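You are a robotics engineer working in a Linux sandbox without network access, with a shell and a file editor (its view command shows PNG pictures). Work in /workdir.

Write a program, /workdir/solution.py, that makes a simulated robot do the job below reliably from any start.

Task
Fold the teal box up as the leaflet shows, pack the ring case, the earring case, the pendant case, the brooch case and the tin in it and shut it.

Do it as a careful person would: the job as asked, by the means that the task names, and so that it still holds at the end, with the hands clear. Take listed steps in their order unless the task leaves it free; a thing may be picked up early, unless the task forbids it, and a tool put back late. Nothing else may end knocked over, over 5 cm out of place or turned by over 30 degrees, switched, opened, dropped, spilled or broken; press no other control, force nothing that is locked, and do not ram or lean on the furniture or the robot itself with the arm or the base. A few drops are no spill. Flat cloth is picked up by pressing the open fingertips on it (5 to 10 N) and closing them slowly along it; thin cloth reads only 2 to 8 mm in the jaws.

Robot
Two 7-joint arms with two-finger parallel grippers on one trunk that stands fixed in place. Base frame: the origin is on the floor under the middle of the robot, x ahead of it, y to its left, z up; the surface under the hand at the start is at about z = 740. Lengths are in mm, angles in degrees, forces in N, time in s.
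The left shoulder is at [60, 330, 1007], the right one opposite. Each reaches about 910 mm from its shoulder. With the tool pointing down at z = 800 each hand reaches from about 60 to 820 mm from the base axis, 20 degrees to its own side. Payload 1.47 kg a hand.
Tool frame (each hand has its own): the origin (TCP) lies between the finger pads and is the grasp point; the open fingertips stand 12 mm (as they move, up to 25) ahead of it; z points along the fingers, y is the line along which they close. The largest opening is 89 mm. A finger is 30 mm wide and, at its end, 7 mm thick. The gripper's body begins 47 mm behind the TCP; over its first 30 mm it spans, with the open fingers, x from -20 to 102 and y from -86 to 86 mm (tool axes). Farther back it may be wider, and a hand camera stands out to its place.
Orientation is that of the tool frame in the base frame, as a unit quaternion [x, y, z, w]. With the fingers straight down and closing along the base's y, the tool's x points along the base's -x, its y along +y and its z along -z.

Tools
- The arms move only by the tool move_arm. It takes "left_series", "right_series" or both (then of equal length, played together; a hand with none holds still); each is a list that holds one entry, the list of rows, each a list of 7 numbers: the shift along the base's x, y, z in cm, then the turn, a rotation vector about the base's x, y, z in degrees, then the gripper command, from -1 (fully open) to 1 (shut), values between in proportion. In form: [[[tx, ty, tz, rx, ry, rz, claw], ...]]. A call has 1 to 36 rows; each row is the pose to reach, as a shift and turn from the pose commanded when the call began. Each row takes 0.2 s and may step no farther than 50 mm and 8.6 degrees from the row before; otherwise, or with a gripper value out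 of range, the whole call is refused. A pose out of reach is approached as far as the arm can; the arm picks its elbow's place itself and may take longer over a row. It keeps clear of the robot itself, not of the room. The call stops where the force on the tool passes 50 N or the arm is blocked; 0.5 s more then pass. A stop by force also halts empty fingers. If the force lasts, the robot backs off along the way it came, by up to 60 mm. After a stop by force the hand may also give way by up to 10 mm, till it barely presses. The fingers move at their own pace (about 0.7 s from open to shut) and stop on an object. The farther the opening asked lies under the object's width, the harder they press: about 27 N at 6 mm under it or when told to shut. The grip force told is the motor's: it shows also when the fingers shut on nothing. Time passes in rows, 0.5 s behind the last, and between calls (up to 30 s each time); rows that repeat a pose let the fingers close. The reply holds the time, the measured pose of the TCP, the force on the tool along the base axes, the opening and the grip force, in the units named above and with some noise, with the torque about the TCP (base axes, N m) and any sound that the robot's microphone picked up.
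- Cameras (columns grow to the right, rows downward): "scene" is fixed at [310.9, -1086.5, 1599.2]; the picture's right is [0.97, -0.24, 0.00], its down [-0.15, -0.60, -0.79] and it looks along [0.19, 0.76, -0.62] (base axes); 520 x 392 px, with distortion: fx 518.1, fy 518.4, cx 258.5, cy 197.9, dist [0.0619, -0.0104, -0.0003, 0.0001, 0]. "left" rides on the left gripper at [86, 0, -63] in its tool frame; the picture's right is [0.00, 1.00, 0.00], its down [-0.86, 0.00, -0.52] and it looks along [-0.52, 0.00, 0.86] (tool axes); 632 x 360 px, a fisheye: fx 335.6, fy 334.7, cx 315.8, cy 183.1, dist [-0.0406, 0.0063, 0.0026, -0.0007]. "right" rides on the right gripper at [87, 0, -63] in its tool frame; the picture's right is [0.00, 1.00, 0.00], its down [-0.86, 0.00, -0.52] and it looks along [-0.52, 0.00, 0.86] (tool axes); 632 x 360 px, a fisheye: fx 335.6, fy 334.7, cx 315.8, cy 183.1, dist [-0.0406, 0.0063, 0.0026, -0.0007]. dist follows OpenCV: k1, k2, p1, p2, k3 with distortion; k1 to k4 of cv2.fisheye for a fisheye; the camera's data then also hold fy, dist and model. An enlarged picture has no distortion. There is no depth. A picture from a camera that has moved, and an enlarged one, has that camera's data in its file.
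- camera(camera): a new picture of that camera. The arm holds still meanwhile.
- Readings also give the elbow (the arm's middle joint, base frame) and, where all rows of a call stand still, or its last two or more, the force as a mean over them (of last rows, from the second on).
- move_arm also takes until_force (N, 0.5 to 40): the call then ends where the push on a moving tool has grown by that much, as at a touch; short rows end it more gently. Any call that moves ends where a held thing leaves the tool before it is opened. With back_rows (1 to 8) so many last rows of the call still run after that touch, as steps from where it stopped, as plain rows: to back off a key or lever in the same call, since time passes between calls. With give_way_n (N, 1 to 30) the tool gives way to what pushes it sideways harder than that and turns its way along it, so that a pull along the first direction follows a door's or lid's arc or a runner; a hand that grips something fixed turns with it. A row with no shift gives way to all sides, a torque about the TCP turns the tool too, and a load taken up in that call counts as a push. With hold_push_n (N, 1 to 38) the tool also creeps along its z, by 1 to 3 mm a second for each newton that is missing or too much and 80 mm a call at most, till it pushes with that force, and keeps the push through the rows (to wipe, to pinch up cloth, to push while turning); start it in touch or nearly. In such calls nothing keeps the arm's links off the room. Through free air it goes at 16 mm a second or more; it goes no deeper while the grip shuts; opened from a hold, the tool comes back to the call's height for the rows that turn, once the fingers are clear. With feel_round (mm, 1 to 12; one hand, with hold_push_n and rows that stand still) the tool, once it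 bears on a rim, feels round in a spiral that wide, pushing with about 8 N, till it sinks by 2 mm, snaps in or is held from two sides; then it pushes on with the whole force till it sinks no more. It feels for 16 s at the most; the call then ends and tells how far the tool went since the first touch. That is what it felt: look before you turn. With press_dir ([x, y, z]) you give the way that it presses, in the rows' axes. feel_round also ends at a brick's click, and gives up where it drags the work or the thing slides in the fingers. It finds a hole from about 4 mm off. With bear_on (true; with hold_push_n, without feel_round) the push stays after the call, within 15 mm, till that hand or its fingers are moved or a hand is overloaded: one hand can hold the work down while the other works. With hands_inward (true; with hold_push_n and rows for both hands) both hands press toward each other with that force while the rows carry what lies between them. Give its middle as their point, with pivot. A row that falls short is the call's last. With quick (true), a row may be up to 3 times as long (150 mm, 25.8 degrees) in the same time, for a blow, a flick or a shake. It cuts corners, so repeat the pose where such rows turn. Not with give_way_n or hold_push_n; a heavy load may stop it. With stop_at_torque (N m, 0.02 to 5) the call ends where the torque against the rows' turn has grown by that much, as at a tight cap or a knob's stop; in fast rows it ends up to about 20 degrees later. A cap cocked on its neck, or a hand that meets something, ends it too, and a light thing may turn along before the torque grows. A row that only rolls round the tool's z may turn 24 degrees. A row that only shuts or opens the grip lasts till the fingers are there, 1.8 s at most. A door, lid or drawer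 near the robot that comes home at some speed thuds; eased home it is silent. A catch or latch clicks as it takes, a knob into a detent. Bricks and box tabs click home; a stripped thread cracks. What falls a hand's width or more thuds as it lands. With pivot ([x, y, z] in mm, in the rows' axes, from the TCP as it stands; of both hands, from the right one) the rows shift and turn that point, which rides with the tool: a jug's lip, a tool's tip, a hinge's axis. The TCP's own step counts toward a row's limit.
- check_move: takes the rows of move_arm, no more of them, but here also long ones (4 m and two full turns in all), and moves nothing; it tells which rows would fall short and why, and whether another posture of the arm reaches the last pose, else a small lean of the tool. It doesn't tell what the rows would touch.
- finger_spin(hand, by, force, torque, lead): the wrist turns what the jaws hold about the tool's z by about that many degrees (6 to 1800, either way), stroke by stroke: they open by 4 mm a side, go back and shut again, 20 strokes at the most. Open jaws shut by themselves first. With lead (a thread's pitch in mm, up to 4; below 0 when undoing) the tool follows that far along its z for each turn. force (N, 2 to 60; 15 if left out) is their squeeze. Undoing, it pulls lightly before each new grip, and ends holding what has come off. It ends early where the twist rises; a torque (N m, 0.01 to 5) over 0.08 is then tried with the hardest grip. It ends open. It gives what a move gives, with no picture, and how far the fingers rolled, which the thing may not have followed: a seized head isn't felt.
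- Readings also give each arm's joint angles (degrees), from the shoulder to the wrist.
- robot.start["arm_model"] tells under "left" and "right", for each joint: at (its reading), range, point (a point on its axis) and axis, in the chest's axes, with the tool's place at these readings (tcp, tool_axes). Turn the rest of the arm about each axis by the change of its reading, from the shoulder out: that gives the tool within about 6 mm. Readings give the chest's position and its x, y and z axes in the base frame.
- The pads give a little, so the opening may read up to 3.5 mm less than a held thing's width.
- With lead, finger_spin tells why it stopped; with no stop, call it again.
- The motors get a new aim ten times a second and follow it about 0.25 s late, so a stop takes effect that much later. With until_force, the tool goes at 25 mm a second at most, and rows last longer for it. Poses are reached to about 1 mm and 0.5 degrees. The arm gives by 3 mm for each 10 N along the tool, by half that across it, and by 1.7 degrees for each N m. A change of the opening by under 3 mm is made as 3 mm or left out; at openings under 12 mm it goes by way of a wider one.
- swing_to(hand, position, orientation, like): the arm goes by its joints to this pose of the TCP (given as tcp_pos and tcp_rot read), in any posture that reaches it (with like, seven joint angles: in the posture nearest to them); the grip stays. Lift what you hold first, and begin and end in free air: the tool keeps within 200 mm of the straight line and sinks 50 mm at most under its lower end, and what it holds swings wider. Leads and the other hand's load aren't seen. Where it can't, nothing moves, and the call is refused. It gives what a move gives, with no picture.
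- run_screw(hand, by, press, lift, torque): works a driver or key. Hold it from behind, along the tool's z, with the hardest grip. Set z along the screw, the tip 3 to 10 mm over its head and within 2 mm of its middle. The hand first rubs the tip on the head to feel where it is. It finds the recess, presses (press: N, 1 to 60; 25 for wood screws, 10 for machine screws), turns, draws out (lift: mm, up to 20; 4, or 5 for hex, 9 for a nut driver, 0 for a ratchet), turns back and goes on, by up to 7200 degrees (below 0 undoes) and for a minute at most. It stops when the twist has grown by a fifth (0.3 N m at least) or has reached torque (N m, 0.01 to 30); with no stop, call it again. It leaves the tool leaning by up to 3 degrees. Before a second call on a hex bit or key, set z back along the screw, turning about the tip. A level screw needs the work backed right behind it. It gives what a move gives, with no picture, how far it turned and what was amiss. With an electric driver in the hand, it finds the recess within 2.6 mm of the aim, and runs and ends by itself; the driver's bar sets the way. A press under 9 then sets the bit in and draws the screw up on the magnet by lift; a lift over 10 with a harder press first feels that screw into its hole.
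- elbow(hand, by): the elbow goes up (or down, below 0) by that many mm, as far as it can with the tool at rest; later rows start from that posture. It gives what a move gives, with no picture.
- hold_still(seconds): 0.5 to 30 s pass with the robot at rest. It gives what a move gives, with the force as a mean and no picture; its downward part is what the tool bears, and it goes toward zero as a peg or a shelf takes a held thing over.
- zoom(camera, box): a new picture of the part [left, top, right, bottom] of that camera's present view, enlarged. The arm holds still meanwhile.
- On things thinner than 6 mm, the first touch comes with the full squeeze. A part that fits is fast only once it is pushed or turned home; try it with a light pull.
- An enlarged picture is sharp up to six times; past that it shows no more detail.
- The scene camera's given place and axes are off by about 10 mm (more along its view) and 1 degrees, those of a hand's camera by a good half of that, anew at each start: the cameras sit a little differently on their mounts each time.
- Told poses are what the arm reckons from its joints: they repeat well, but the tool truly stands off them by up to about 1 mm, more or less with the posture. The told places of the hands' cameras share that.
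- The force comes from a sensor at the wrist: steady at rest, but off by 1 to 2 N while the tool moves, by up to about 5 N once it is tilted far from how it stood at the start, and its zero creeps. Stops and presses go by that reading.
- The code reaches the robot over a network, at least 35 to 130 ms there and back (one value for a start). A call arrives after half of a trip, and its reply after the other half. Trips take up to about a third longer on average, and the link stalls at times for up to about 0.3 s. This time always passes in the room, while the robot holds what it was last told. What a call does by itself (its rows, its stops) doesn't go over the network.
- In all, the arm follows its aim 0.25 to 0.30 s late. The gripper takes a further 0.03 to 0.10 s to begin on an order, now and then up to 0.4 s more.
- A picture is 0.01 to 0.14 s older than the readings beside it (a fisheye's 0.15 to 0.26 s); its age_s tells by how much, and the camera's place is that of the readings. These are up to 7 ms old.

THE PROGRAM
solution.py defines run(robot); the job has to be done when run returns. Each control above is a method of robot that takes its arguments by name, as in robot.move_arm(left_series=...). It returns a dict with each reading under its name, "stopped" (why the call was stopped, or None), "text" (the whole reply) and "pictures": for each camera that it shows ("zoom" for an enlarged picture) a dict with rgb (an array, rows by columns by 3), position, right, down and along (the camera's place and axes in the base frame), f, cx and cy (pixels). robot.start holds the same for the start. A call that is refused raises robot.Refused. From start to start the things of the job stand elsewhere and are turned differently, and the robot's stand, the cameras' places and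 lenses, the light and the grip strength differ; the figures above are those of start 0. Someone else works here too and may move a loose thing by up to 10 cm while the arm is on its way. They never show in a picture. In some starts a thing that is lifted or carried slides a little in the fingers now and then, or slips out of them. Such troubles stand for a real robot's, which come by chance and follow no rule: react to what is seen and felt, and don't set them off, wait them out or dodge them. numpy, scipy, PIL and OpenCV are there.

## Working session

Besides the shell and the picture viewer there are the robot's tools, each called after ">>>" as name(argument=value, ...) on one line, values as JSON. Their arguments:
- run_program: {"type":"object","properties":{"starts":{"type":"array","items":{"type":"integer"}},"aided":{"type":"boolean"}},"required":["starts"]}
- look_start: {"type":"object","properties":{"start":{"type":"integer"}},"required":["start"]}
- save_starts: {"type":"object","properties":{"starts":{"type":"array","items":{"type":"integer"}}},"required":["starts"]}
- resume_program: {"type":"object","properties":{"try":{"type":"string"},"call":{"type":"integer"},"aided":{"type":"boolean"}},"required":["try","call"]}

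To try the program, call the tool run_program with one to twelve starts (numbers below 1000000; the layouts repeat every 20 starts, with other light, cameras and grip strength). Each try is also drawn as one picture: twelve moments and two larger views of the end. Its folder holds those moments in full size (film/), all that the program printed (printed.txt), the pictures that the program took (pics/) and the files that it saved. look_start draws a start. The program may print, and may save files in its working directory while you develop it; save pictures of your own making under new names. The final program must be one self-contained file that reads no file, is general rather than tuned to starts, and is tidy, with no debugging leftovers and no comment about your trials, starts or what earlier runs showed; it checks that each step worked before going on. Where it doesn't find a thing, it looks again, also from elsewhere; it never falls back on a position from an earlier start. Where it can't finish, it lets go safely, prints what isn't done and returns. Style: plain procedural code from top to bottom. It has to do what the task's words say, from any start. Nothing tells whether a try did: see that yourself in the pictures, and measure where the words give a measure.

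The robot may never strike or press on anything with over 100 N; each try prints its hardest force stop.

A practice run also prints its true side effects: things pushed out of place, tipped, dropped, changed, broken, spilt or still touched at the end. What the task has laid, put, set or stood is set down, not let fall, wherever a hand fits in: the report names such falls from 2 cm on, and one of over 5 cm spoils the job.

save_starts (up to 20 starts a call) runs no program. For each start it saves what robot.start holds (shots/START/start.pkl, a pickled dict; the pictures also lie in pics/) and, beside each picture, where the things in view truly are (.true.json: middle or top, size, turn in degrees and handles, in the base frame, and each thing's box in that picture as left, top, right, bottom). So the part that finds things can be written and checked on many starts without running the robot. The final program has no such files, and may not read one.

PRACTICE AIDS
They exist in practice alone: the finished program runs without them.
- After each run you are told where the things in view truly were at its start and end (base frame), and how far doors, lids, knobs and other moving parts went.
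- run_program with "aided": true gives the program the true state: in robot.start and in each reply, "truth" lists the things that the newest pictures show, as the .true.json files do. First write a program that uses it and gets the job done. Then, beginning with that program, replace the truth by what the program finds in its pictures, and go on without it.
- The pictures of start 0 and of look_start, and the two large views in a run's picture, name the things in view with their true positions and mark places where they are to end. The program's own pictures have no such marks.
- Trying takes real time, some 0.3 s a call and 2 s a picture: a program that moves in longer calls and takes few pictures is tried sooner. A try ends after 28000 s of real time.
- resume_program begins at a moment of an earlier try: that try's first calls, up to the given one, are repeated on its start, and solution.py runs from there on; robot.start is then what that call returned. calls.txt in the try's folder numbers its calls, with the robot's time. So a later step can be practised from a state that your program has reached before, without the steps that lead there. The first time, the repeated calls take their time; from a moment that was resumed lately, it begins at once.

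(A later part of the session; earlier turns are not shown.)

>>> run_program(starts=[34,36,31,22,25,38], aided=true)

```text
start 34: the program ran to its end; ended at 1338 s after 826 calls; force stops 0; side effects: none; picture: runs/058_start34/film.png
truly, at the start (base frame, mm): teal box middle [625.0, 97.0, 741.0], turned 171.0 degrees; ring case middle [735.0, 397.0, 756.0], turned -9.0 degrees; teal box inside top [625.0, 95.0, 743.0], turned 171.0 degrees; earring case middle [521.0, 460.0, 753.0], turned -72.0 degrees; pendant case middle [821.0, 387.0, 753.0], turned -166.0 degrees; brooch case middle [638.0, -311.0, 754.0], turned 177.0 degrees; tin middle [731.0, -310.0, 752.0], turned 22.0 degrees; teal box right lid wing middle [472.0, -101.0, 741.0], turned to 0.0 degrees (shut 90.0, open 0.0); teal box lid middle [590.0, -117.0, 741.0], turned to 0.0 degrees (shut 90.0, open 0.0); teal box right back ear middle [479.0, 12.0, 741.0], turned to 0.0 degrees (shut 90.0, open 0.0); teal box back wall middle [607.0, -12.0, 741.0], turned to -0.0 degrees (shut 90.0, open 0.0); teal box lid flap middle [574.0, -216.0, 741.0], turned to 0.0 degrees (shut 90.0, open 0.0); teal box right front ear middle [514.0, 224.0, 741.0], turned to -0.0 degrees (shut 90.0, open 0.0); teal box right side middle [496.0, 118.0, 741.0], turned to 0.0 degrees (shut 90.0, open 0.0); teal box left lid wing middle [708.0, -139.0, 741.0], turned to 0.0 degrees (shut 90.0, open 0.0); teal box left back ear middle [737.0, -30.0, 741.0], turned to 0.0 degrees (shut 90.0, open 0.0)
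truly, at the end (base frame, mm): teal box middle [540.0, 73.0, 741.0], turned 174.0 degrees; teal box wall top middle [548.0, 151.0, 800.0], turned to 88.4 degrees (shut 90.0, open 0.0); teal box front wall middle [548.0, 155.0, 771.0], turned to 89.5 degrees (shut 90.0, open 0.0); teal box back wall middle [531.0, -9.0, 771.0], turned to 87.9 degrees (shut 90.0, open 0.0); teal box inner wall middle [548.0, 148.0, 771.0], turned to 90.9 degrees (shut 90.0, open 0.0); teal box lid flap middle [547.0, 143.0, 773.0], turned to 86.9 degrees (shut 90.0, open 0.0); teal box lid middle [539.0, 66.0, 798.0], turned to 93.0 degrees (shut 90.0, open 0.0); teal box left lid wing middle [634.0, 59.0, 776.0], turned to 95.1 degrees (shut 90.0, open 0.0); teal box right side middle [438.0, 84.0, 771.0], turned to 89.4 degrees (shut 90.0, open 0.0); teal box left side middle [641.0, 63.0, 771.0], turned to 89.4 degrees (shut 90.0, open 0.0); filigree ring middle [550.0, -425.0, 745.0], turned -3.0 degrees; leaflet middle [948.0, 116.0, 873.0], turned -91.0 degrees; plain band middle [607.0, -440.0, 745.0], turned -162.0 degrees; filigree ring middle [665.0, -450.0, 745.0], turned -70.0 degrees; filigree ring middle [723.0, -430.0, 745.0], turned -95.0 degrees
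truly, parts that move: teal box right lid wing turns from 90 (shut) to 0 (open) degrees: 0 at the start, -0.1 to 168.2 on the way, 94.5 at the end; teal box lid turns from 90 (shut) to 0 (open) degrees: 0 at the start, -1 to 93 on the way, 93 at the end; teal box right back ear turns from 90 (shut) to 0 (open) degrees: 0 at the start, -26 to 172 on the way, 89.6 at the end; teal box back wall turns from 90 (shut) to 0 (open) degrees: -0 at the start, -0 to 90.6 on the way, 87.9 at the end; teal box lid flap turns from 90 (shut) to 0 (open) degrees: 0 at the start, -9 to 121.9 on the way, 86.9 at the end; teal box right front ear turns from 90 (shut) to 0 (open) degrees: -0 at the start, -26 to 149.1 on the way, 89.6 at the end; teal box right side turns from 90 (shut) to 0 (open) degrees: 0 at the start, 0 to 146.1 on the way, 89.4 at the end; teal box left lid wing turns from 90 (shut) to 0 (open) degrees: 0 at the start, 0 to 169.6 on the way, 95.1 at the end
The box is folded, packed and shut.

start 36: the program ran to its end; ended at 1403 s after 824 calls; force stops 0; side effects: order box flap is still touched; picture: runs/058_start36/film.png
truly, at the start (base frame, mm): teal box middle [372.0, 113.0, 741.0], turned -166.0 degrees; ring case middle [565.0, 391.0, 756.0], turned 112.0 degrees; teal box inside top [373.0, 112.0, 743.0], turned -166.0 degrees; earring case middle [477.0, 438.0, 753.0], turned 127.0 degrees; pendant case middle [662.0, 388.0, 753.0], turned -45.0 degrees; brooch case middle [358.0, -344.0, 754.0], turned -86.0 degrees; tin middle [463.0, -275.0, 752.0], turned 33.0 degrees; teal box lid middle [426.0, -96.0, 741.0], turned to 0.0 degrees (shut 90.0, open 0.0); teal box back wall middle [400.0, 6.0, 741.0], turned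 to -0.0 degrees (shut 90.0, open 0.0); teal box left lid wing middle [543.0, -70.0, 741.0], turned to 0.0 degrees (shut 90.0, open 0.0); teal box left back ear middle [525.0, 42.0, 741.0], turned to 0.0 degrees (shut 90.0, open 0.0); teal box left front ear middle [472.0, 250.0, 741.0], turned to -0.0 degrees (shut 90.0, open 0.0); teal box lid flap middle [451.0, -194.0, 741.0], turned to 0.0 degrees (shut 90.0, open 0.0); teal box right lid wing middle [311.0, -129.0, 741.0], turned to 0.0 degrees (shut 90.0, open 0.0); teal box right back ear middle [273.0, -23.0, 741.0], turned to 0.0 degrees (shut 90.0, open 0.0); teal box inner wall middle [329.0, 283.0, 741.0], turned to -0.0 degrees (shut 90.0, open 0.0)
truly, at the end (base frame, mm): teal box middle [407.0, 190.0, 741.0], turned 166.0 degrees; ring case middle [364.0, 252.0, 759.0], turned 76.0 degrees; teal box inside top [406.0, 189.0, 743.0], turned 166.0 degrees; earring case middle [415.0, 222.0, 756.0], turned 162.0 degrees; pendant case middle [443.0, 171.0, 756.0], turned -177.0 degrees; brooch case middle [359.0, 197.0, 757.0], turned 57.0 degrees; tin middle [479.0, 219.0, 755.0], turned 95.0 degrees; teal box lid flap middle [378.0, 72.0, 902.0], turned to 75.0 degrees (shut 90.0, open 0.0); teal box lid middle [373.0, 52.0, 818.0], turned to 87.6 degrees (shut 90.0, open 0.0); teal box left lid wing middle [471.0, 51.0, 823.0], turned to 95.9 degrees (shut 90.0, open 0.0); teal box wall top middle [425.0, 267.0, 800.0], turned to 76.7 degrees (shut 90.0, open 0.0); teal box right lid wing middle [286.0, 96.0, 823.0], turned to 95.3 degrees (shut 90.0, open 0.0); teal box front wall middle [426.0, 270.0, 771.0], turned to 89.7 degrees (shut 90.0, open 0.0); teal box inner wall middle [425.0, 263.0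, 772.0], turned to 102.4 degrees (shut 90.0, open 0.0); teal box left back ear middle [462.0, 104.0, 771.0], turned to 103.3 degrees (shut 90.0, open 0.0); teal box back wall middle [381.0, 83.0, 742.0], turned to 0.2 degrees (shut 90.0, open 0.0)
truly, parts that move: teal box lid turns from 90 (shut) to 0 (open) degrees: 0 at the start, 0 to 125.1 on the way, 87.6 at the end; teal box back wall turns from 90 (shut) to 0 (open) degrees: -0 at the start, -0.8 to 80.7 on the way, 0.2 at the end; teal box left lid wing turns from 90 (shut) to 0 (open) degrees: 0 at the start, 0 to 169.4 on the way, 95.9 at the end; teal box left back ear turns from 90 (shut) to 0 (open) degrees: 0 at the start, -24.4 to 172 on the way, 103.3 at the end; teal box left front ear turns from 90 (shut) to 0 (open) degrees: -0 at the start, -24.5 to 149.2 on the way, 89.9 at the end; teal box lid flap turns from 90 (shut) to 0 (open) degrees: 0 at the start, -12.2 to 119.2 on the way, 75 at the end; teal box right lid wing turns from 90 (shut) to 0 (open) degrees: 0 at the start, 0 to 167.6 on the way, 95.3 at the end; teal box right back ear turns from 90 (shut) to 0 (open) degrees: 0 at the start, -24.3 to 167.6 on the way, 100 at the end
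lid: the lid caught on something
lid: the arm ran into something
lid: the fingers did not find the lid's edge
Stopped: the lid would not stay shut. Not done: shutting.

start 31: the program ran to its end; ended at 1454 s after 877 calls; force stops 1, the hardest at 50 N; side effects: order box flap is still touched; picture: runs/058_start31/film.png
truly, at the start (base frame, mm): teal box middle [443.0, 121.0, 741.0], turned -172.0 degrees; ring case middle [557.0, 416.0, 756.0], turned -99.0 degrees; teal box inside top [443.0, 120.0, 743.0], turned -172.0 degrees; earring case middle [427.0, 449.0, 753.0], turned -153.0 degrees; pendant case middle [635.0, 248.0, 753.0], turned 90.0 degrees; brooch case middle [564.0, -309.0, 754.0], turned 91.0 degrees; tin middle [325.0, -228.0, 752.0], turned 158.0 degrees; teal box lid middle [472.0, -93.0, 741.0], turned to 0.0 degrees (shut 90.0, open 0.0); teal box back wall middle [458.0, 12.0, 741.0], turned to -0.0 degrees (shut 90.0, open 0.0); teal box right lid wing middle [354.0, -112.0, 741.0], turned to 0.0 degrees (shut 90.0, open 0.0); teal box lid flap middle [486.0, -193.0, 741.0], turned to 0.0 degrees (shut 90.0, open 0.0); teal box left lid wing middle [591.0, -80.0, 741.0], turned to 0.0 degrees (shut 90.0, open 0.0); teal box right back ear middle [328.0, -3.0, 741.0], turned to 0.0 degrees (shut 90.0, open 0.0); teal box inner wall middle [419.0, 295.0, 741.0], turned to -0.0 degrees (shut 90.0, open 0.0); teal box left back ear middle [587.0, 32.0, 741.0], turned to 0.0 degrees (shut 90.0, open 0.0); teal box wall top middle [424.0, 263.0, 741.0], turned to -0.0 degrees (shut 90.0, open 0.0)
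truly, at the end (base frame, mm): teal box middle [477.0, 98.0, 741.0], turned -180.0 degrees; ring case middle [417.0, 141.0, 759.0], turned 170.0 degrees; teal box inside top [477.0, 96.0, 743.0], turned -180.0 degrees; earring case middle [477.0, 130.0, 756.0], turned 176.0 degrees; pendant case middle [524.0, 89.0, 756.0], turned -164.0 degrees; brooch case middle [421.0, 91.0, 757.0], turned 170.0 degrees; tin middle [543.0, 144.0, 755.0], turned 130.0 degrees; teal box lid flap middle [478.0, -35.0, 905.0], turned to 70.8 degrees (shut 90.0, open 0.0); teal box lid middle [478.0, -50.0, 818.0], turned to 83.7 degrees (shut 90.0, open 0.0); teal box wall top middle [477.0, 176.0, 800.0], turned to 87.2 degrees (shut 90.0, open 0.0); teal box left lid wing middle [573.0, -27.0, 824.0], turned to 94.8 degrees (shut 90.0, open 0.0); teal box right lid wing middle [383.0, -29.0, 824.0], turned to 94.8 degrees (shut 90.0, open 0.0); teal box front wall middle [477.0, 180.0, 771.0], turned to 89.5 degrees (shut 90.0, open 0.0); teal box inner wall middle [477.0, 173.0, 771.0], turned to 92.1 degrees (shut 90.0, open 0.0); teal box left back ear middle [551.0, 26.0, 771.0], turned to 101.9 degrees (shut 90.0, open 0.0); teal box back wall middle [478.0, -13.0, 742.0], turned to 0.4 degrees (shut 90.0, open 0.0)
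truly, parts that move: teal box lid turns from 90 (shut) to 0 (open) degrees: 0 at the start, -1 to 124.9 on the way, 83.7 at the end; teal box back wall turns from 90 (shut) to 0 (open) degrees: -0 at the start, -0 to 90.6 on the way, 0.4 at the end; teal box right lid wing turns from 90 (shut) to 0 (open) degrees: 0 at the start, 0 to 167.7 on the way, 94.8 at the end; teal box lid flap turns from 90 (shut) to 0 (open) degrees: 0 at the start, -8.6 to 118.1 on the way, 70.8 at the end; teal box left lid wing turns from 90 (shut) to 0 (open) degrees: 0 at the start, 0 to 167.8 on the way, 94.8 at the end; teal box right back ear turns from 90 (shut) to 0 (open) degrees: 0 at the start, -21.1 to 172 on the way, 97.9 at the end; teal box inner wall turns from 90 (shut) to 0 (open) degrees: -0 at the start, -0 to 122.2 on the way, 92.1 at the end; teal box left back ear turns from 90 (shut) to 0 (open) degrees: 0 at the start, -25.9 to 172 on the way, 101.9 at the end
near front ear: the arm ran into something
lid: the lid caught on something
lid: the arm ran into something
lid: the fingers did not find the lid's edge
Stopped: the lid would not stay shut. Not done: shutting.

start 22: the program ran to its end; ended at 1231 s after 749 calls; force stops 0; side effects: none; picture: runs/058_start22/film.png
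truly, at the start (base frame, mm): teal box middle [588.0, -73.0, 741.0], turned 157.0 degrees; ring case middle [519.0, 265.0, 756.0], turned 149.0 degrees; teal box inside top [587.0, -75.0, 743.0], turned 157.0 degrees; earring case middle [456.0, 370.0, 753.0], turned -144.0 degrees; pendant case middle [700.0, 304.0, 753.0], turned -63.0 degrees; brooch case middle [563.0, -498.0, 754.0], turned -24.0 degrees; tin middle [672.0, -435.0, 752.0], turned -118.0 degrees; teal box right lid wing middle [391.0, -229.0, 741.0], turned to 0.0 degrees (shut 90.0, open 0.0); teal box right back ear middle [425.0, -121.0, 741.0], turned to 0.0 degrees (shut 90.0, open 0.0); teal box right front ear middle [510.0, 77.0, 741.0], turned to -0.0 degrees (shut 90.0, open 0.0); teal box lid middle [503.0, -272.0, 741.0], turned to 0.0 degrees (shut 90.0, open 0.0); teal box back wall middle [544.0, -175.0, 741.0], turned to -0.0 degrees (shut 90.0, open 0.0); teal box right side middle [467.0, -22.0, 741.0], turned to 0.0 degrees (shut 90.0, open 0.0); teal box lid flap middle [463.0, -365.0, 741.0], turned to 0.0 degrees (shut 90.0, open 0.0); teal box inner wall middle [656.0, 87.0, 741.0], turned to -0.0 degrees (shut 90.0, open 0.0); teal box wall top middle [644.0, 58.0, 741.0], turned to -0.0 degrees (shut 90.0, open 0.0)
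truly, at the end (base frame, mm): teal box wall top middle [524.0, 67.0, 800.0], turned to 88.1 degrees (shut 90.0, open 0.0); teal box back wall middle [482.0, -89.0, 771.0], turned to 87.9 degrees (shut 90.0, open 0.0); teal box front wall middle [524.0, 70.0, 771.0], turned to 89.5 degrees (shut 90.0, open 0.0); teal box inner wall middle [523.0, 63.0, 771.0], turned to 91.2 degrees (shut 90.0, open 0.0); teal box lid flap middle [521.0, 59.0, 773.0], turned to 86.9 degrees (shut 90.0, open 0.0); teal box lid middle [502.0, -16.0, 798.0], turned to 93.0 degrees (shut 90.0, open 0.0); teal box left lid wing middle [595.0, -37.0, 776.0], turned to 93.6 degrees (shut 90.0, open 0.0); teal box right side middle [405.0, 17.0, 771.0], turned to 89.4 degrees (shut 90.0, open 0.0); teal box left side middle [602.0, -35.0, 771.0], turned to 89.4 degrees (shut 90.0, open 0.0); leaflet middle [874.0, -79.0, 873.0], turned -103.0 degrees
truly, parts that move: teal box right lid wing turns from 90 (shut) to 0 (open) degrees: 0 at the start, -0.2 to 167.6 on the way, 94.2 at the end; teal box right back ear turns from 90 (shut) to 0 (open) degrees: 0 at the start, -27.9 to 172 on the way, 89.6 at the end; teal box right front ear turns from 90 (shut) to 0 (open) degrees: -0 at the start, -27.9 to 148.9 on the way, 89.6 at the end; teal box lid turns from 90 (shut) to 0 (open) degrees: 0 at the start, -1 to 93 on the way, 93 at the end; teal box back wall turns from 90 (shut) to 0 (open) degrees: -0 at the start, -0 to 90.7 on the way, 87.9 at the end; teal box right side turns from 90 (shut) to 0 (open) degrees: 0 at the start, 0 to 147.1 on the way, 89.4 at the end; teal box lid flap turns from 90 (shut) to 0 (open) degrees: 0 at the start, -8.8 to 120.9 on the way, 86.9 at the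 end; teal box inner wall turns from 90 (shut) to 0 (open) degrees: -0 at the start, -0 to 121.9 on the way, 91.2 at the end
The box is folded, packed and shut.

start 25: the program ran to its end; ended at 1547 s after 991 calls; force stops 0; side effects: none; picture: runs/058_start25/film.png
truly, at the start (base frame, mm): teal box middle [530.0, -30.0, 741.0], turned 164.0 degrees; ring case middle [580.0, 345.0, 756.0], turned -146.0 degrees; teal box inside top [529.0, -32.0, 743.0], turned 164.0 degrees; earring case middle [472.0, 257.0, 753.0], turned -38.0 degrees; pendant case middle [761.0, 92.0, 753.0], turned 39.0 degrees; brooch case middle [650.0, -489.0, 754.0], turned 76.0 degrees; tin middle [493.0, -461.0, 752.0], turned 140.0 degrees; teal box right front ear middle [435.0, 110.0, 741.0], turned to -0.0 degrees (shut 90.0, open 0.0); teal box wall top middle [570.0, 107.0, 741.0], turned to -0.0 degrees (shut 90.0, open 0.0); teal box front wall middle [561.0, 76.0, 741.0], turned to -0.0 degrees (shut 90.0, open 0.0); teal box right side middle [404.0, 7.0, 741.0], turned to 0.0 degrees (shut 90.0, open 0.0); teal box inner wall middle [579.0, 138.0, 741.0], turned to -0.0 degrees (shut 90.0, open 0.0); teal box lid middle [469.0, -238.0, 741.0], turned to 0.0 degrees (shut 90.0, open 0.0); teal box back wall middle [499.0, -136.0, 741.0], turned to -0.0 degrees (shut 90.0, open 0.0); teal box right lid wing middle [353.0, -207.0, 741.0], turned to 0.0 degrees (shut 90.0, open 0.0); teal box right back ear middle [374.0, -97.0, 741.0], turned to 0.0 degrees (shut 90.0, open 0.0)
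truly, at the end (base frame, mm): teal box middle [510.0, -3.0, 741.0], turned 170.0 degrees; ring case middle [459.0, 55.0, 759.0], turned 165.0 degrees; teal box inside top [510.0, -5.0, 743.0], turned 170.0 degrees; earring case middle [517.0, 28.0, 756.0], turned -9.0 degrees; pendant case middle [553.0, -18.0, 756.0], turned 9.0 degrees; brooch case middle [452.0, 7.0, 757.0], turned 165.0 degrees; tin middle [579.0, 33.0, 755.0], turned 61.0 degrees; teal box lid flap middle [494.0, -93.0, 922.0], turned to 62.7 degrees (shut 90.0, open 0.0); teal box lid middle [488.0, -126.0, 838.0], turned to 77.1 degrees (shut 90.0, open 0.0); teal box right lid wing middle [398.0, -87.0, 838.0], turned to 94.9 degrees (shut 90.0, open 0.0); teal box left lid wing middle [585.0, -121.0, 838.0], turned to 95.1 degrees (shut 90.0, open 0.0); teal box wall top middle [524.0, 74.0, 800.0], turned to 84.6 degrees (shut 90.0, open 0.0); teal box front wall middle [524.0, 77.0, 771.0], turned to 89.5 degrees (shut 90.0, open 0.0); teal box inner wall middle [523.0, 70.0, 772.0], turned to 94.7 degrees (shut 90.0, open 0.0); teal box back wall middle [490.0, -110.0, 752.0], turned to 21.0 degrees (shut 90.0, open 0.0); teal box right back ear middle [425.0, -63.0, 771.0], turned to 98.2 degrees (shut 90.0, open 0.0)
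truly, parts that move: teal box right front ear turns from 90 (shut) to 0 (open) degrees: -0 at the start, -23.5 to 145.8 on the way, 89.6 at the end; teal box wall top turns from 90 (shut) to 0 (open) degrees: -0 at the start, -0.1 to 89.8 on the way, 84.6 at the end; teal box front wall turns from 90 (shut) to 0 (open) degrees: -0 at the start, -0 to 90.5 on the way, 89.5 at the end; teal box right side turns from 90 (shut) to 0 (open) degrees: 0 at the start, 0 to 145.2 on the way, 88.9 at the end; teal box inner wall turns from 90 (shut) to 0 (open) degrees: -0 at the start, -0 to 122.1 on the way, 94.7 at the end; teal box lid turns from 90 (shut) to 0 (open) degrees: 0 at the start, -1 to 124.8 on the way, 77.1 at the end; teal box back wall turns from 90 (shut) to 0 (open) degrees: -0 at the start, -0 to 90.5 on the way, 21 at the end; teal box right lid wing turns from 90 (shut) to 0 (open) degrees: 0 at the start, -0.2 to 168.1 on the way, 94.9 at the end
lid: the lid caught on something
lid: the lid caught on something
lid: the lid caught on something
Stopped: the lid would not stay shut. Not done: shutting.

start 38: the program ran to its end; ended at 561 s after 371 calls; force stops 0; side effects: none; picture: runs/058_start38/film.png
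truly, at the start (base frame, mm): teal box middle [563.0, -13.0, 741.0], turned 159.0 degrees; ring case middle [548.0, 330.0, 756.0], turned 9.0 degrees; teal box inside top [563.0, -15.0, 743.0], turned 159.0 degrees; earring case middle [770.0, 236.0, 753.0], turned -135.0 degrees; pendant case middle [702.0, 402.0, 753.0], turned -87.0 degrees; brooch case middle [864.0, -341.0, 754.0], turned 76.0 degrees; tin middle [715.0, -340.0, 752.0], turned -104.0 degrees; teal box left lid wing middle [596.0, -261.0, 741.0], turned to 0.0 degrees (shut 90.0, open 0.0); teal box lid middle [486.0, -215.0, 741.0], turned to -0.0 degrees (shut 90.0, open 0.0); teal box left back ear middle [647.0, -161.0, 741.0], turned to 0.0 degrees (shut 90.0, open 0.0); teal box lid flap middle [450.0, -309.0, 741.0], turned to 0.0 degrees (shut 90.0, open 0.0); teal box back wall middle [524.0, -117.0, 741.0], turned to -0.0 degrees (shut 90.0, open 0.0); teal box right lid wing middle [373.0, -176.0, 741.0], turned to 0.0 degrees (shut 90.0, open 0.0); teal box right front ear middle [480.0, 134.0, 741.0], turned to -0.0 degrees (shut 90.0, open 0.0); teal box left side middle [685.0, -60.0, 741.0], turned to 0.0 degrees (shut 90.0, open 0.0); teal box right side middle [442.0, 34.0, 741.0], turned to 0.0 degrees (shut 90.0, open 0.0)
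truly, at the end (base frame, mm): teal box middle [526.0, 35.0, 742.0], turned 165.0 degrees; ring case middle [548.0, 330.0, 756.0], turned 9.0 degrees; teal box inside top [526.0, 34.0, 743.0], turned 165.0 degrees; earring case middle [770.0, 236.0, 753.0], turned -135.0 degrees; pendant case middle [702.0, 402.0, 753.0], turned -87.0 degrees; brooch case middle [864.0, -341.0, 754.0], turned 76.0 degrees; tin middle [715.0, -340.0, 752.0], turned -104.0 degrees; teal box inner wall middle [572.0, 204.0, 747.0], turned to 9.6 degrees (shut 90.0, open 0.0); teal box left back ear middle [577.0, -66.0, 773.0], turned to 77.9 degrees (shut 90.0, open 0.0); teal box right back ear middle [428.0, -26.0, 776.0], turned to 76.9 degrees (shut 90.0, open 0.0); teal box wall top middle [564.0, 174.0, 742.0], turned to 0.4 degrees (shut 90.0, open 0.0); teal box right front ear middle [472.0, 138.0, 776.0], turned to 76.0 degrees (shut 90.0, open 0.0); teal box front wall middle [555.0, 142.0, 742.0], turned to 0.0 degrees (shut 90.0, open 0.0); teal box back wall middle [497.0, -72.0, 741.0], turned to -0.0 degrees (shut 90.0, open 0.0); teal box left side middle [627.0, 8.0, 771.0], turned to 85.1 degrees (shut 90.0, open 0.0); teal box left front ear middle [621.0, 97.0, 773.0], turned to 77.9 degrees (shut 90.0, open 0.0)
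truly, parts that move: teal box left lid wing turns from 90 (shut) to 0 (open) degrees: 0 at the start, 0 to 0 on the way, 0 at the end; teal box lid turns from 90 (shut) to 0 (open) degrees: -0 at the start, -0 to -0 on the way, -0 at the end; teal box left back ear turns from 90 (shut) to 0 (open) degrees: 0 at the start, -24.8 to 150.9 on the way, 77.9 at the end; teal box lid flap turns from 90 (shut) to 0 (open) degrees: 0 at the start, 0 to 0 on the way, 0 at the end; teal box back wall turns from 90 (shut) to 0 (open) degrees: -0 at the start, -0 to -0 on the way, -0 at the end; teal box right lid wing turns from 90 (shut) to 0 (open) degrees: 0 at the start, 0 to 0 on the way, -0 at the end; teal box right front ear turns from 90 (shut) to 0 (open) degrees: -0 at the start, -29.4 to 148.1 on the way, 76 at the end; teal box left side turns from 90 (shut) to 0 (open) degrees: 0 at the start, 0 to 145.7 on the way, 85.1 at the end
Stopped: the inner wall's tabs did not click into the floor. Not done: the front wall, the back wall, the wings and the flap, packing, shutting.
```

```bash
cd /workdir; cat > dev/S <<'E'
#!/bin/bash
# dev/S run 'from pattern' ['to pattern'] [cols]: compact log section
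/workdir/dev/L $1 300 | sed -n "/$2/,/${3:-MARK end}/p" | grep -v '^    share' | sed 's/ [fn]fe=90\(\/90\)\?//g;s/array//;s/np.float64//;s/  */ /g' | cut -c1-${4:-150}
E
chmod +x dev/S; dev/S 058_start22 'MARK shut'; for s in 36 31 25; do dev/S 058_start$s 'MARK shut' 'PRINT'; done
```

```text
MARK shut call 686 t 1138.9 [9, 13, -2, 110, 0, 57, 60] [-16, -21, 10, 147, 5, 54, 74]
 lift 8 [-0.5 -2.8 0.1]
 T fw=90 wt=88 iw=91 l=-1 f=88 fs=89 fww=94 ns=89 nww=95 (([3.5, 4.5]), (1.0), 0)
 lift 18 [-1. -2.8 0.8]
 T fw=90 wt=88 iw=91 f=77 fs=89 fww=94 ns=89 nww=95 (([3.5, 4.5]), (1.0), 0)
 lift 30 [-0.7 -3.9 2.5]
 T fw=90 wt=88 iw=91 l=2 f=70 fs=89 fww=94 ns=89 nww=95 (([3.7, 5.6]), (1.0), 0)
 lift 45 [-0.6 0.4 -0.3]
 T fw=90 wt=88 iw=91 l=4 f=67 fs=89 fww=94 ns=89 nww=95 (([3.8, 2.2]), (0.8), 0)
 over [-0.2 0.7 2.2]
 T fw=90 wt=88 iw=91 bw=91 l=63 f=67 fbe=98 nbe=99 nww=95 (([3.8, 1.7]), (0.6), 0)
 flap [1. 2.3 0.8] [-0.3 -0.5 0.8]
 T fw=90 wt=88 iw=91 bw=86 l=70 f=102 fbe=96 nbe=96 nww=95 (([2.9, 1.4]), (0.6), 0)
 tuck [0.4 2.5 0.3] [-0.5 -0.5 1.9]
 T fw=90 wt=88 iw=91 bw=86 l=73 f=103 fbe=92 nbe=92 nww=95 (([3.1, 0.8]), (0.5), 0)
 tuck [ 0.7 2.4 -0.6] [-0.9 -1.1 3.5]
 T fw=90 wt=88 iw=91 bw=86 l=75 f=103 fbe=91 nbe=91 nww=95 (([3.1, 0.5]), (0.6), 0)
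 tuck [-0.5 2.4 -0.9] [-0.8 -1.2 4.5]
 T fw=90 wt=88 iw=91 bw=87 l=77 f=101 fbe=91 nbe=91 nww=95 (([3.1, 0.5]), (0.6), 0)
 down [-0.4 1.7 2.1]
 T fw=90 wt=88 iw=91 bw=87 l=83 f=94 fbe=90 nbe=90 nww=95 (([3.1, 0.5]), (0.6), 0)
 down [-0.5 1.5 2.5]
 T fw=90 wt=88 iw=91 bw=88 l=88 f=91 fbe=89 nbe=89 nww=94 (([3.1, 0.5]), (0.6), 0)
 down [-0.3 1.9 2.1]
 T fw=90 wt=88 iw=91 bw=88 l=91 f=89 fbe=90 nbe=90 nww=94 (([3.1, 0.5]), (0.6), 0)
 pressed [ 0.5 62.5 61. ] [-0.2 0.1 14. ]
 T fw=90 wt=88 iw=91 bw=88 l=93 f=87 fww=94 nbe=90 nww=94 (([3.1, 0.5]), (0.6), 0)
 LOC 749 [504.5 -6. -15.1] err [ 1.5 3. -0.2] fw=90/90 wt=88/90 iw=91/90 bw=88/85 l=93/93 f=87/90 fs=89/90 fbe=90/97 fww=94/94 ns=89/90 nbe=90/97 nww=
PRINT The box is folded, packed and shut.
MARK end call 749 t 1230.6 [23, 12, -1, 111, 0, 57, 75] [38, -3, -14, 129, -1, 54, 108]
MARK shut call 728 t 1240.0 [-12, -4, -6, 131, -1, 53, 39] [23, -30, 8, 153, 5, 56, 109]
 lift 8 [-0.2 -0.6 0.1]
 T fw=90 wt=77 iw=102 l=9 f=84 fs=89 fww=96 ns=88 nww=95 (([1.9, 3.5]), (0.1), 0)
 lift 18 [ 0.1 -0.6 0.4]
 T fw=90 wt=77 iw=102 l=12 f=73 fs=89 fww=96 ns=88 nww=95 (([1.9, 3.3]), (0.1), 0)
 lift 30 [-0.4 0.2 -0.1]
 T fw=90 wt=77 iw=102 l=18 f=66 fs=89 fww=96 ns=88 nww=95 (([2.1, 3.6]), (0.2), 0)
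 lift 45 [-0.3 -0.2 -0.1]
 T fw=90 wt=77 iw=102 l=34 f=66 fs=89 fww=96 ns=88 nww=95 (([2.5, 3.4]), (0.2), 0)
 over [-0. 0.7 3.5]
 T fw=90 wt=77 iw=102 bw=28 l=122 f=65 fww=115 nbe=146 nww=139 (([2.6, 3.2]), (0.5), 0)
 flap [-0.1 0.2 -0.1] [-0.1 0.7 2.5]
 T fw=90 wt=77 iw=102 bw=28 l=123 f=65 fww=110 nbe=146 nww=139 (([2.6, 3.2]), (0.5), 0)
 tuck [-0.1 0.1 -0.2] [-0.6 0.8 3.6]
 T fw=90 wt=77 iw=102 bw=28 l=124 f=65 fww=108 nbe=146 nww=144 (([2.6, 3.2]), (0.5), 0)
 tuck [ 0. 0. -0.3] [-0.8 -0.4 5.6]
 T fw=90 wt=77 iw=102 bw=29 l=125 f=65 fww=107 nbe=147 nww=146 (([2.6, 3.2]), (0.5), 0)
 tuck [0. 0. 0.] [-0.4 0.2 3.1]
 T fw=90 wt=77 iw=102 bw=32 l=125 f=65 fww=107 nbe=164 nww=124 (([2.6, 3.2]), (0.5), 0)
 down [-1.1 -0.4 6.5]
 T fw=90 wt=77 iw=102 bw=34 l=125 f=65 fww=106 nbe=165 nww=126 (([2.6, 3.2]), (0.5), 0)
 down [-1.1 0.7 9.4]
 T fw=90 wt=77 iw=102 bw=35 l=125 f=65 fww=106 nbe=167 nww=131 (([2.6, 3.2]), (0.5), 0)
PRINT lid: the lid caught on something
MARK shut call 779 t 1284.4 [-6, -6, 1, 133, 0, 53, 63] [8, -7, -2, 134, 0, 53, 75]
 lift 8 [-0.5 0.2 -0.1]
 T fw=90 wt=88 iw=92 l=-1 f=81 fs=89 fww=95 ns=89 nww=95 (([0. , 2.8]), (0.7), 0)
 lift 18 [-0.5 0.4 -0. ]
 T fw=90 wt=88 iw=92 f=72 fs=89 fww=95 ns=89 nww=95 (([0. , 2.6]), (0.7), 0)
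 lift 30 [-0.7 -0.8 0.4]
 T fw=90 wt=88 iw=92 l=1 f=69 fs=89 fww=95 ns=89 nww=95 (([0. , 2.8]), (0.7), 0)
 lift 45 [-1.4 -4.2 4. ]
 T fw=90 wt=88 iw=92 l=5 f=72 fs=89 fww=95 ns=89 nww=95 (([1.1, 5.3]), (0.9), 0)
 over [-0.1 0.7 3.2]
 T fw=90 wt=88 iw=92 bw=49 l=106 f=65 fww=111 nbe=147 nww=135 (([3. , 3.1]), (1.8), 0)
 flap [-0.4 -0.3 0.2] [-0.2 0.2 2.1]
 T fw=90 wt=88 iw=92 bw=49 l=106 f=65 fww=109 nbe=147 nww=135 (([3. , 3.1]), (1.8), 0)
 tuck [-0.2 -0.2 -0.1] [-1. -0.4 3.5]
 T fw=90 wt=88 iw=92 bw=49 l=108 f=65 fww=108 nbe=147 nww=138 (([3. , 3.1]), (1.8), 0)
 tuck [-0.4 -0.1 -0.2] [-0.7 -0. 4. ]
 T fw=90 wt=88 iw=92 bw=49 l=109 f=65 fww=106 nbe=147 nww=142 (([3. , 3.1]), (1.8), 0)
 tuck [-0.4 -0. -0. ] [-0.9 0.2 4.7]
 T fw=90 wt=88 iw=92 bw=50 l=111 f=65 fww=105 nbe=147 nww=146 (([3. , 3.1]), (1.8), 0)
 down [-3. -3. 9.9]
 T fw=90 wt=87 iw=92 bw=50 l=111 f=65 fww=105 nbe=148 nww=147 (([3. , 3.1]), (1.8), 0)
PRINT lid: the lid caught on something
MARK shut call 891 t 1388.8 [13, 10, -6, 113, 1, 56, 62] [-17, -18, 10, 144, 4, 54, 72]
 lift 8 [-0.9 -0.5 0.5]
 T fw=90 wt=88 iw=91 f=80 fs=89 fww=95 ns=89 nww=95 (([2.6, 2.4]), (1.2), 0)
 lift 18 [-0.4 0.2 0.2]
 T fw=90 wt=88 iw=91 f=71 fww=95 ns=89 nww=95 (([2.7, 2.6]), (1.3), 0)
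 lift 30 [-1. -0.1 0.1]
 T fw=90 wt=88 iw=91 l=1 f=66 fs=89 fww=95 ns=89 nww=95 (([2.8, 3. ]), (1.5), 0)
 lift 45 [-0.6 -4.1 4. ]
 T fw=90 wt=88 iw=91 l=5 f=68 fs=89 fww=95 ns=89 nww=95 (([3.9, 6.1]), (1.4), 0)
 over [-0.9 0.7 3.6]
 T fw=90 wt=88 iw=91 bw=49 l=107 f=63 fww=111 nbe=149 nww=134 (([5.9, 3.3]), (2.5), 0)
 flap [-0. 0.2 0.2] [-0.7 0.3 1.9]
 T fw=90 wt=88 iw=91 bw=49 l=107 f=63 fww=108 nbe=149 nww=133 (([6., 3.]), (2.5), 0)
 tuck [ 0.1 -0.2 0.1] [-1.1 -0.8 3.4]
 T fw=90 wt=88 iw=91 bw=49 l=108 f=63 fww=107 nbe=150 nww=137 (([5.9, 3.3]), (2.5), 0)
 tuck [0. 0.1 0.1] [-1. -0.5 3.7]
 T fw=90 wt=88 iw=91 bw=50 l=110 f=63 fww=106 nbe=150 nww=140 (([5.9, 3.3]), (2.5), 0)
 tuck [-0. -0.1 0.2] [-1.3 -0.2 4.7]
 T fw=90 wt=88 iw=91 bw=50 l=111 f=63 fww=105 nbe=150 nww=144 (([5.9, 3.3]), (2.5), 0)
 down [-3.7 -4. 11.7]
 T fw=90 wt=88 iw=91 bw=50 l=111 f=63 fww=105 nbe=150 nww=145 (([6.1, 3.7]), (2.5), 0)
PRINT lid: the lid caught on something
```

```bash
cd /workdir && dev/S 058_start36 'MARK fold_sides' 'MARK fold_side far' 100 | grep -v LOC; dev/S 058_start36 'MARK lock_front' 'MARK fold_lid' 140; dev/S 058_start31 'MARK pinch_flap' 'MARK fold_lid' 140
```

```text
MARK fold_sides call 29 t 44.8 [10, -35, 4, 157, 3, 58, 95] [22, 1, 18, 124, 0, 54, 95]
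MARK slide_box call 29 t 44.8 [10, -35, 4, 157, 3, 58, 95] [22, 1, 18, 124, 0, 54, 95]
MARK fold_side far call 103 t 161.1 [0, -15, 10, 142, 3, 53, 61] [42, -6, 5, 132, 1, 53, 129]
MARK lock_front call 323 t 546.7 [-65, -32, 94, 153, 56, 39, 151] [61, 24, -7, 128, 39, 14, 118]
 call 328 t 554.7 stopped in row 3 (left hand): the held thing left the tool; []
press [-38.3 126.8 21.7] 14.4 [ 0.5 -3. 2.3]
 T fw=90 wt=53 iw=120 fbe=79 ns=88 nbe=77 (([-1.3, 50.2]), (-1.6), 0)
press [-36.8 129. 20. ] 14.4 [-2.8 -6.9 15.8]
 T fw=90 wt=54 iw=120 fbe=79 ns=88 nbe=77 (([-0.4, 52. ]), (-1.8), 0)
press [-35.5 129.6 16.9] 14.4 [-1.3 -8.5 27.1]
 T fw=90 wt=70 iw=105 fbe=79 ns=88 nbe=77 (([-0.6, 52.7]), (-1.9), 0)
press [-34.7 130.2 15.8] 14.4 [-2. -9.5 38.9]
 T fw=90 wt=70 iw=105 fbe=79 ns=88 nbe=77 (([-0.7, 53.3]), (-1.8), 0)
press [-37.5 137.1 20.5] 14.4 [ 0.6 -4.7 5.4]
 T fw=90 wt=62 iw=118 fbe=79 ns=88 nbe=77 (([ 0.5, 56.2]), (-2.0), 0)
press [-35.4 142.8 18.2] 14.4 [ -1.1 -10.2 17.6]
 T fw=90 wt=68 iw=112 fbe=79 ns=88 nbe=77 (([ 0.8, 61.1]), (-2.5), 0)
 call 369 t 603.5 ['heard: click, click']
press [-34.7 143.3 15.7] 14.4 [ -0.7 -10.4 26.1]
 T fw=90 wt=80 iw=100 fbe=79 ns=89 nbe=77 (([ 1.2, 61.7]), (-2.4), 0)
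home [-33.9 142.2 14.7] 14.1 [-0.5 0.2 30.6]
 T fw=90 wt=85 iw=95 fbe=79 ns=89 nbe=77 (([ 1.2, 61.7]), (-2.4), 0)
home [-33.6 141.5 13.5] 14.1 [ 0.4 0.4 39. ]
 T fw=90 wt=89 iw=91 fbe=79 ns=89 nbe=77 (([ 1.2, 61.7]), (-2.4), 0)
home [-34. 141.6 14.1] 14.1 [ 2.6 0.6 32.6]
 T fw=90 wt=89 iw=91 fbe=79 ns=89 nbe=77 (([ 1.2, 61.7]), (-2.4), 0)
MARK tuck_ear right far call 380 t 616.0 [-113, -48, 118, 117, 34, 84, 150] [67, 9, -16, 129, 22, 26, 133]
 tuck [ 80.9 -45.3 9.6] [-0.1 -0. -0.1]
 tuck [ 84. -45. 9.9] [ 0. -0. -0.1]
 tuck [ 87.4 -44.8 9.8] [-0. -0.1 -0.1]
 tuck [ 89. -44.9 10.2] [-0.1 -0. -0. ]
 tuck [ 92.4 -44.9 9.8] [-0.1 -0. -0.1]
MARK tuck_ear right near call 391 t 640.2 [-113, -48, 118, 117, 34, 84, 150] [63, 6, -21, 130, 8, 32, 136]
 tuck [-81.2 -45.4 9.9] [-0.1 -0.1 -0.1]
 tuck [-83.6 -45.5 10.3] [-0. 0.1 -0. ]
 tuck [-86.9 -44.7 9.3] [0. 0.1 0.1]
 tuck [-89.9 -45.2 10.2] [-0. -0. -0.1]
 tuck [-93. -45.1 10.1] [ 0. 0. -0.]
 LOC 412 [405.8 186. -13. ] err [-1. 0.9 0.1] fw=90/90 wt=89/90 iw=90/90 fs=89/90 fbe=79/98 ns=89/90
MARK fold_back_wall call 412 t 679.5 [-2, -16, 11, 143, 4, 53, 64] [31, -3, 14, 130, 1, 53, 123]
MARK slide_box call 412 t 679.5 [-2, -16, 11, 143, 4, 53, 64] [31, -3, 14, 130, 1, 53, 123]
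MARK raise_back call 412 t 679.5 [-2, -16, 11, 143, 4, 53, 64] [31, -3, 14, 130, 1, 53, 123]
 LOC 418 [405.2 187. -12.9] err [-1.7 1.9 0.2] fs=89/90 fbe=79/98 ns=89/90 nbe=77/98
 LOC 429 [405.1 186.3 -12.7] err [-2. 2.2 0.3] iw=90/90 fs=89/90 fbe=79/97 ns=89/90 nbe=77/98
MARK pinch_flap right call 429 t 705.4 [39, 15, 7, 139, 39, 20, -4] [22, -30, 8, 153, 5, 56, 108]
 carry 38 15.1 4.0 [ 30.4 -338.6 30.1]
pinched [ 29.9 -310.3 16.9] 3.2 [1.2 1.6 1.3]
 T iw=91 f=44 fs=89 fbe=79 ns=89 nbe=77 (([ 2.5, -1.7]), (-0.3), 0)
 LOC 455 [402.6 185.1 -12.2] err [-2.5 1.9 0.9] fw=90/90 wt=89/90 iw=91/90 f=44/44 fs=89/90 ns=89/90 nbe=77/99
 LOC 465 [402.7 186.4 -12.1] err [-2.3 3.6 0.7] fw=90/90 wt=89/90 iw=91/90 f=44/44 fs=89/90 ns=89/90 nbe=77/99
MARK pull_up right call 465 t 764.5 [21, 0, 1, 158, 24, 22, -12] [63, 5, -47, 158, 101, 42, -64]
 pull 6 213.2 4.5 -0.3 3.2
 pull 14 213.4 6.3 0.1 3.2
 pull 24 212.8 7.0 1.0 3.2
 pull 36 211.8 10.2 2.3 3.2
 pull 50 209.8 11.3 3.0 3.2
 pull 64 207.8 6.2 1.3 3.2
 pull 76 207.2 5.7 1.1 3.2
 pull 84 206.8 5.4 1.0 3.2
 pull 90 206.6 5.4 0.9 3.2
 pull 95 206.5 4.3 0.7 3.2
 T wt=77 iw=102 bw=81 l=20 f=-12 fs=88 fbe=89 ns=88 nbe=89 (([ 3.1, -3.8]), (-1.0), 0)
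 LOC 483 [402.4 185.8 -12.5] err [-2.7 2.5 0.4] f=44/45 fbe=80/97 ns=88/90 nbe=78/99
 LOC 493 [403.2 185.5 -12.6] err [-2.9 2.7 0.4] f=45/47 fs=88/90 fbe=80/97 ns=88/90 nbe=78/99
MARK fold_lid call 497 t 820.8 [70, 11, -16, 148, -44, 12, 175] [22, -30, 8, 154, 5, 56, 107]
MARK pinch_flap right call 493 t 794.2 [43, 35, 2, 108, 25, 27, 22] [3, -7, 4, 134, 1, 53, 76]
 carry 38 13.6 3.7 [ 29.3 -335.2 31. ]
pinched [ 29. -310. 17.8] 3.1 [0.9 2.3 1.5]
 T f=44 fs=89 fbe=98 ns=89 nbe=98 (([-0.7, 0.6]), (-0.0), 0)
 LOC 521 [473.6 85. -0.1] err [-1.5 2.2 0.6] fw=90/90 wt=88/90 iw=92/90 f=44/46 ns=89/90 nbe=98/94
 LOC 531 [474.3 86.7 -0. ] err [-0.6 4.3 0.4] fw=90/90 wt=88/90 iw=92/90 f=44/46 ns=89/90 nbe=98/91
MARK pull_up right call 531 t 853.6 [22, 15, 10, 139, 14, 22, 18] [-13, 24, 6, 128, 58, 53, -53]
 pull 6 213.2 2.8 -0.1 3.1
 pull 14 214.3 4.5 0.4 3.1
 pull 24 214.6 5.8 0.9 3.1
 pull 36 214.2 5.1 0.9 3.1
 pull 50 214.1 6.9 1.0 3.1
 pull 64 213.2 8.0 0.8 3.1
 pull 76 211.7 7.0 0.8 3.1
 pull 84 210.7 7.1 0.6 3.1
 pull 90 209.6 3.9 0.9 3.1
 pull 95 210.2 5.1 0.7 3.1
 T fw=90 wt=88 iw=92 bw=91 l=6 f=-9 fbe=98 ns=89 nbe=98 (([ 0.5, -5.1]), (-0.7), 0)
 LOC 549 [473.9 83.8 -0.3] err [-0.8 0.3 0. ] f=44/46 fbe=98/97 ns=89/90 nbe=98/91
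 LOC 560 [473.9 83.8 -0.3] err [-0.8 0.3 0. ] f=44/46 fbe=98/97 ns=89/90 nbe=98/91
MARK fold_lid call 564 t 913.3 [68, 33, -14, 113, -15, 26, 160] [2, -7, 4, 134, 0, 53, 74]
```

```bash
cd /workdir && dev/S 058_start38 'MARK fold_ear far front' 'roll 39' 140;  dev/S 058_start31 'MARK fold_ear far front' 'MARK fold_front_wall' 160
```

```text
MARK fold_ear far front call 197 t 311.1 [9, 31, 14, 112, 16, 35, 80] [33, 6, -6, 119, 0, 55, 110]
 LOC 205 [524.1 31.8 -14.6] err [ 0.5 -1.4 -0.1] fs=79/78 ffe=-9/0 fbe=78/78 ns=81/77 nbe=77/78
 LOC 215 [526.1 34. -14.7] err [ 0.5 -1.8 -0.1] fs=79/79 fbe=78/78 ns=81/71 nbe=77/79
 ear [-0.4 0.7 0. ]
 LOC 225 [526.1 35.6 -14.6] err [ 0.7 -1.6 0. ] fs=85/85 ffe=78/79 fbe=78/78 ns=81/67 nbe=77/79
MARK fold_ear near front call 225 t 362.8 [22, 14, -6, 109, 2, 58, 69] [39, 28, -5, 119, 35, 23, 108]
 ear [0.8 0.4 0.5]
 LOC 235 [528.5 35.2 -15.5] err [ 0.4 -1.5 -0. ] fs=85/84 ffe=78/79 fbe=78/78 ns=86/65 nfe=79/78 nbe=77/79
MARK fold_front_wall call 235 t 390.1 [22, 14, -6, 109, 2, 57, 69] [39, 28, -5, 119, 35, 22, 108]
 carry 38 14.1 3.6 [-42. 197.9 36.9]
 carry 60 17.7 7.1 [-40.4 189.2 45.4]
front up [0.5 0.1 0.2]
 T fs=85 ffe=78 fbe=78 ns=86 nfe=79 nbe=77 (([-1.7, 0.6]), (0.4), 0)
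roll 40 80 [-40.1 68.7 80.1] 58.0 [ 0.2 0.2 -0. ]
 T fs=85 ffe=78 fbe=78 ns=86 nfe=79 nbe=77 (([-1.7, 0.6]), (0.4), 0)
roll 39 68 [-40.3 68.7 67.7] 58.0 [ 0.5 -0.1 0.1]
MARK fold_ear far front call 191 t 305.8 [4, 15, 21, 142, 30, 14, 100] [37, 12, -8, 111, 2, 57, 81]
 LOC 199 [468.3 68.6 15.9] err [ 0.7 -0.8 0. ] fs=79/78 ffe=-9/0 fbe=76/79 ns=78/74 nbe=76/78
 LOC 209 [469.1 70.2 15.9] err [ 0.8 -0.7 0. ] fs=79/78 fbe=76/79 ns=78/74 nbe=76/78
 ear [-0.8 -0. 0.1]
 LOC 219 [468.6 72.1 16. ] err [ 0.6 -1.1 0.2] fs=85/85 ffe=78/78 fbe=76/79 ns=78/75 nbe=76/79
MARK fold_ear near front call 219 t 355.7 [10, -12, 7, 139, 2, 53, 100] [23, 30, 15, 116, 16, 29, 96]
 ear [ 0.4 0.7 -0. ]
 call 224 t 375.1 stopped in row 22 (left hand): the force on the tool passed []
PRINT near front ear: the arm ran into something
 LOC 234 [468.1 73.2 16. ] err [-0.2 -0.8 -0.1] ffe=78/78 fbe=76/79 nfe=77/47 nbe=76/79
MARK fold_ear near front call 234 t 389.4 [10, -13, 7, 139, 2, 53, 100] [37, 12, -8, 111, 2, 57, 81]
 LOC 238 [468.3 73.1 16.1] err [-0.1 -1. 0. ] fs=85/83 ffe=78/77 fbe=76/79 ns=82/80 nfe=77/47 nbe=76/79
 LOC 248 [469.2 74.5 16.1] err [-0. -1.1 0.4] fs=85/83 ffe=77/77 fbe=76/79 ns=82/80 nfe=77/46 nbe=76/79
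 ear [ 0.5 0.9 -0. ]
 LOC 258 [469.7 76.4 15.9] err [-0.1 -1.3 0.4] fs=85/84 ffe=77/77 fbe=76/78 ns=82/81 nfe=82/78 nbe=76/80
MARK fold_front_wall call 258 t 432.4 [9, -13, 7, 140, 2, 53, 99] [24, 30, 14, 115, 17, 29, 95]
```

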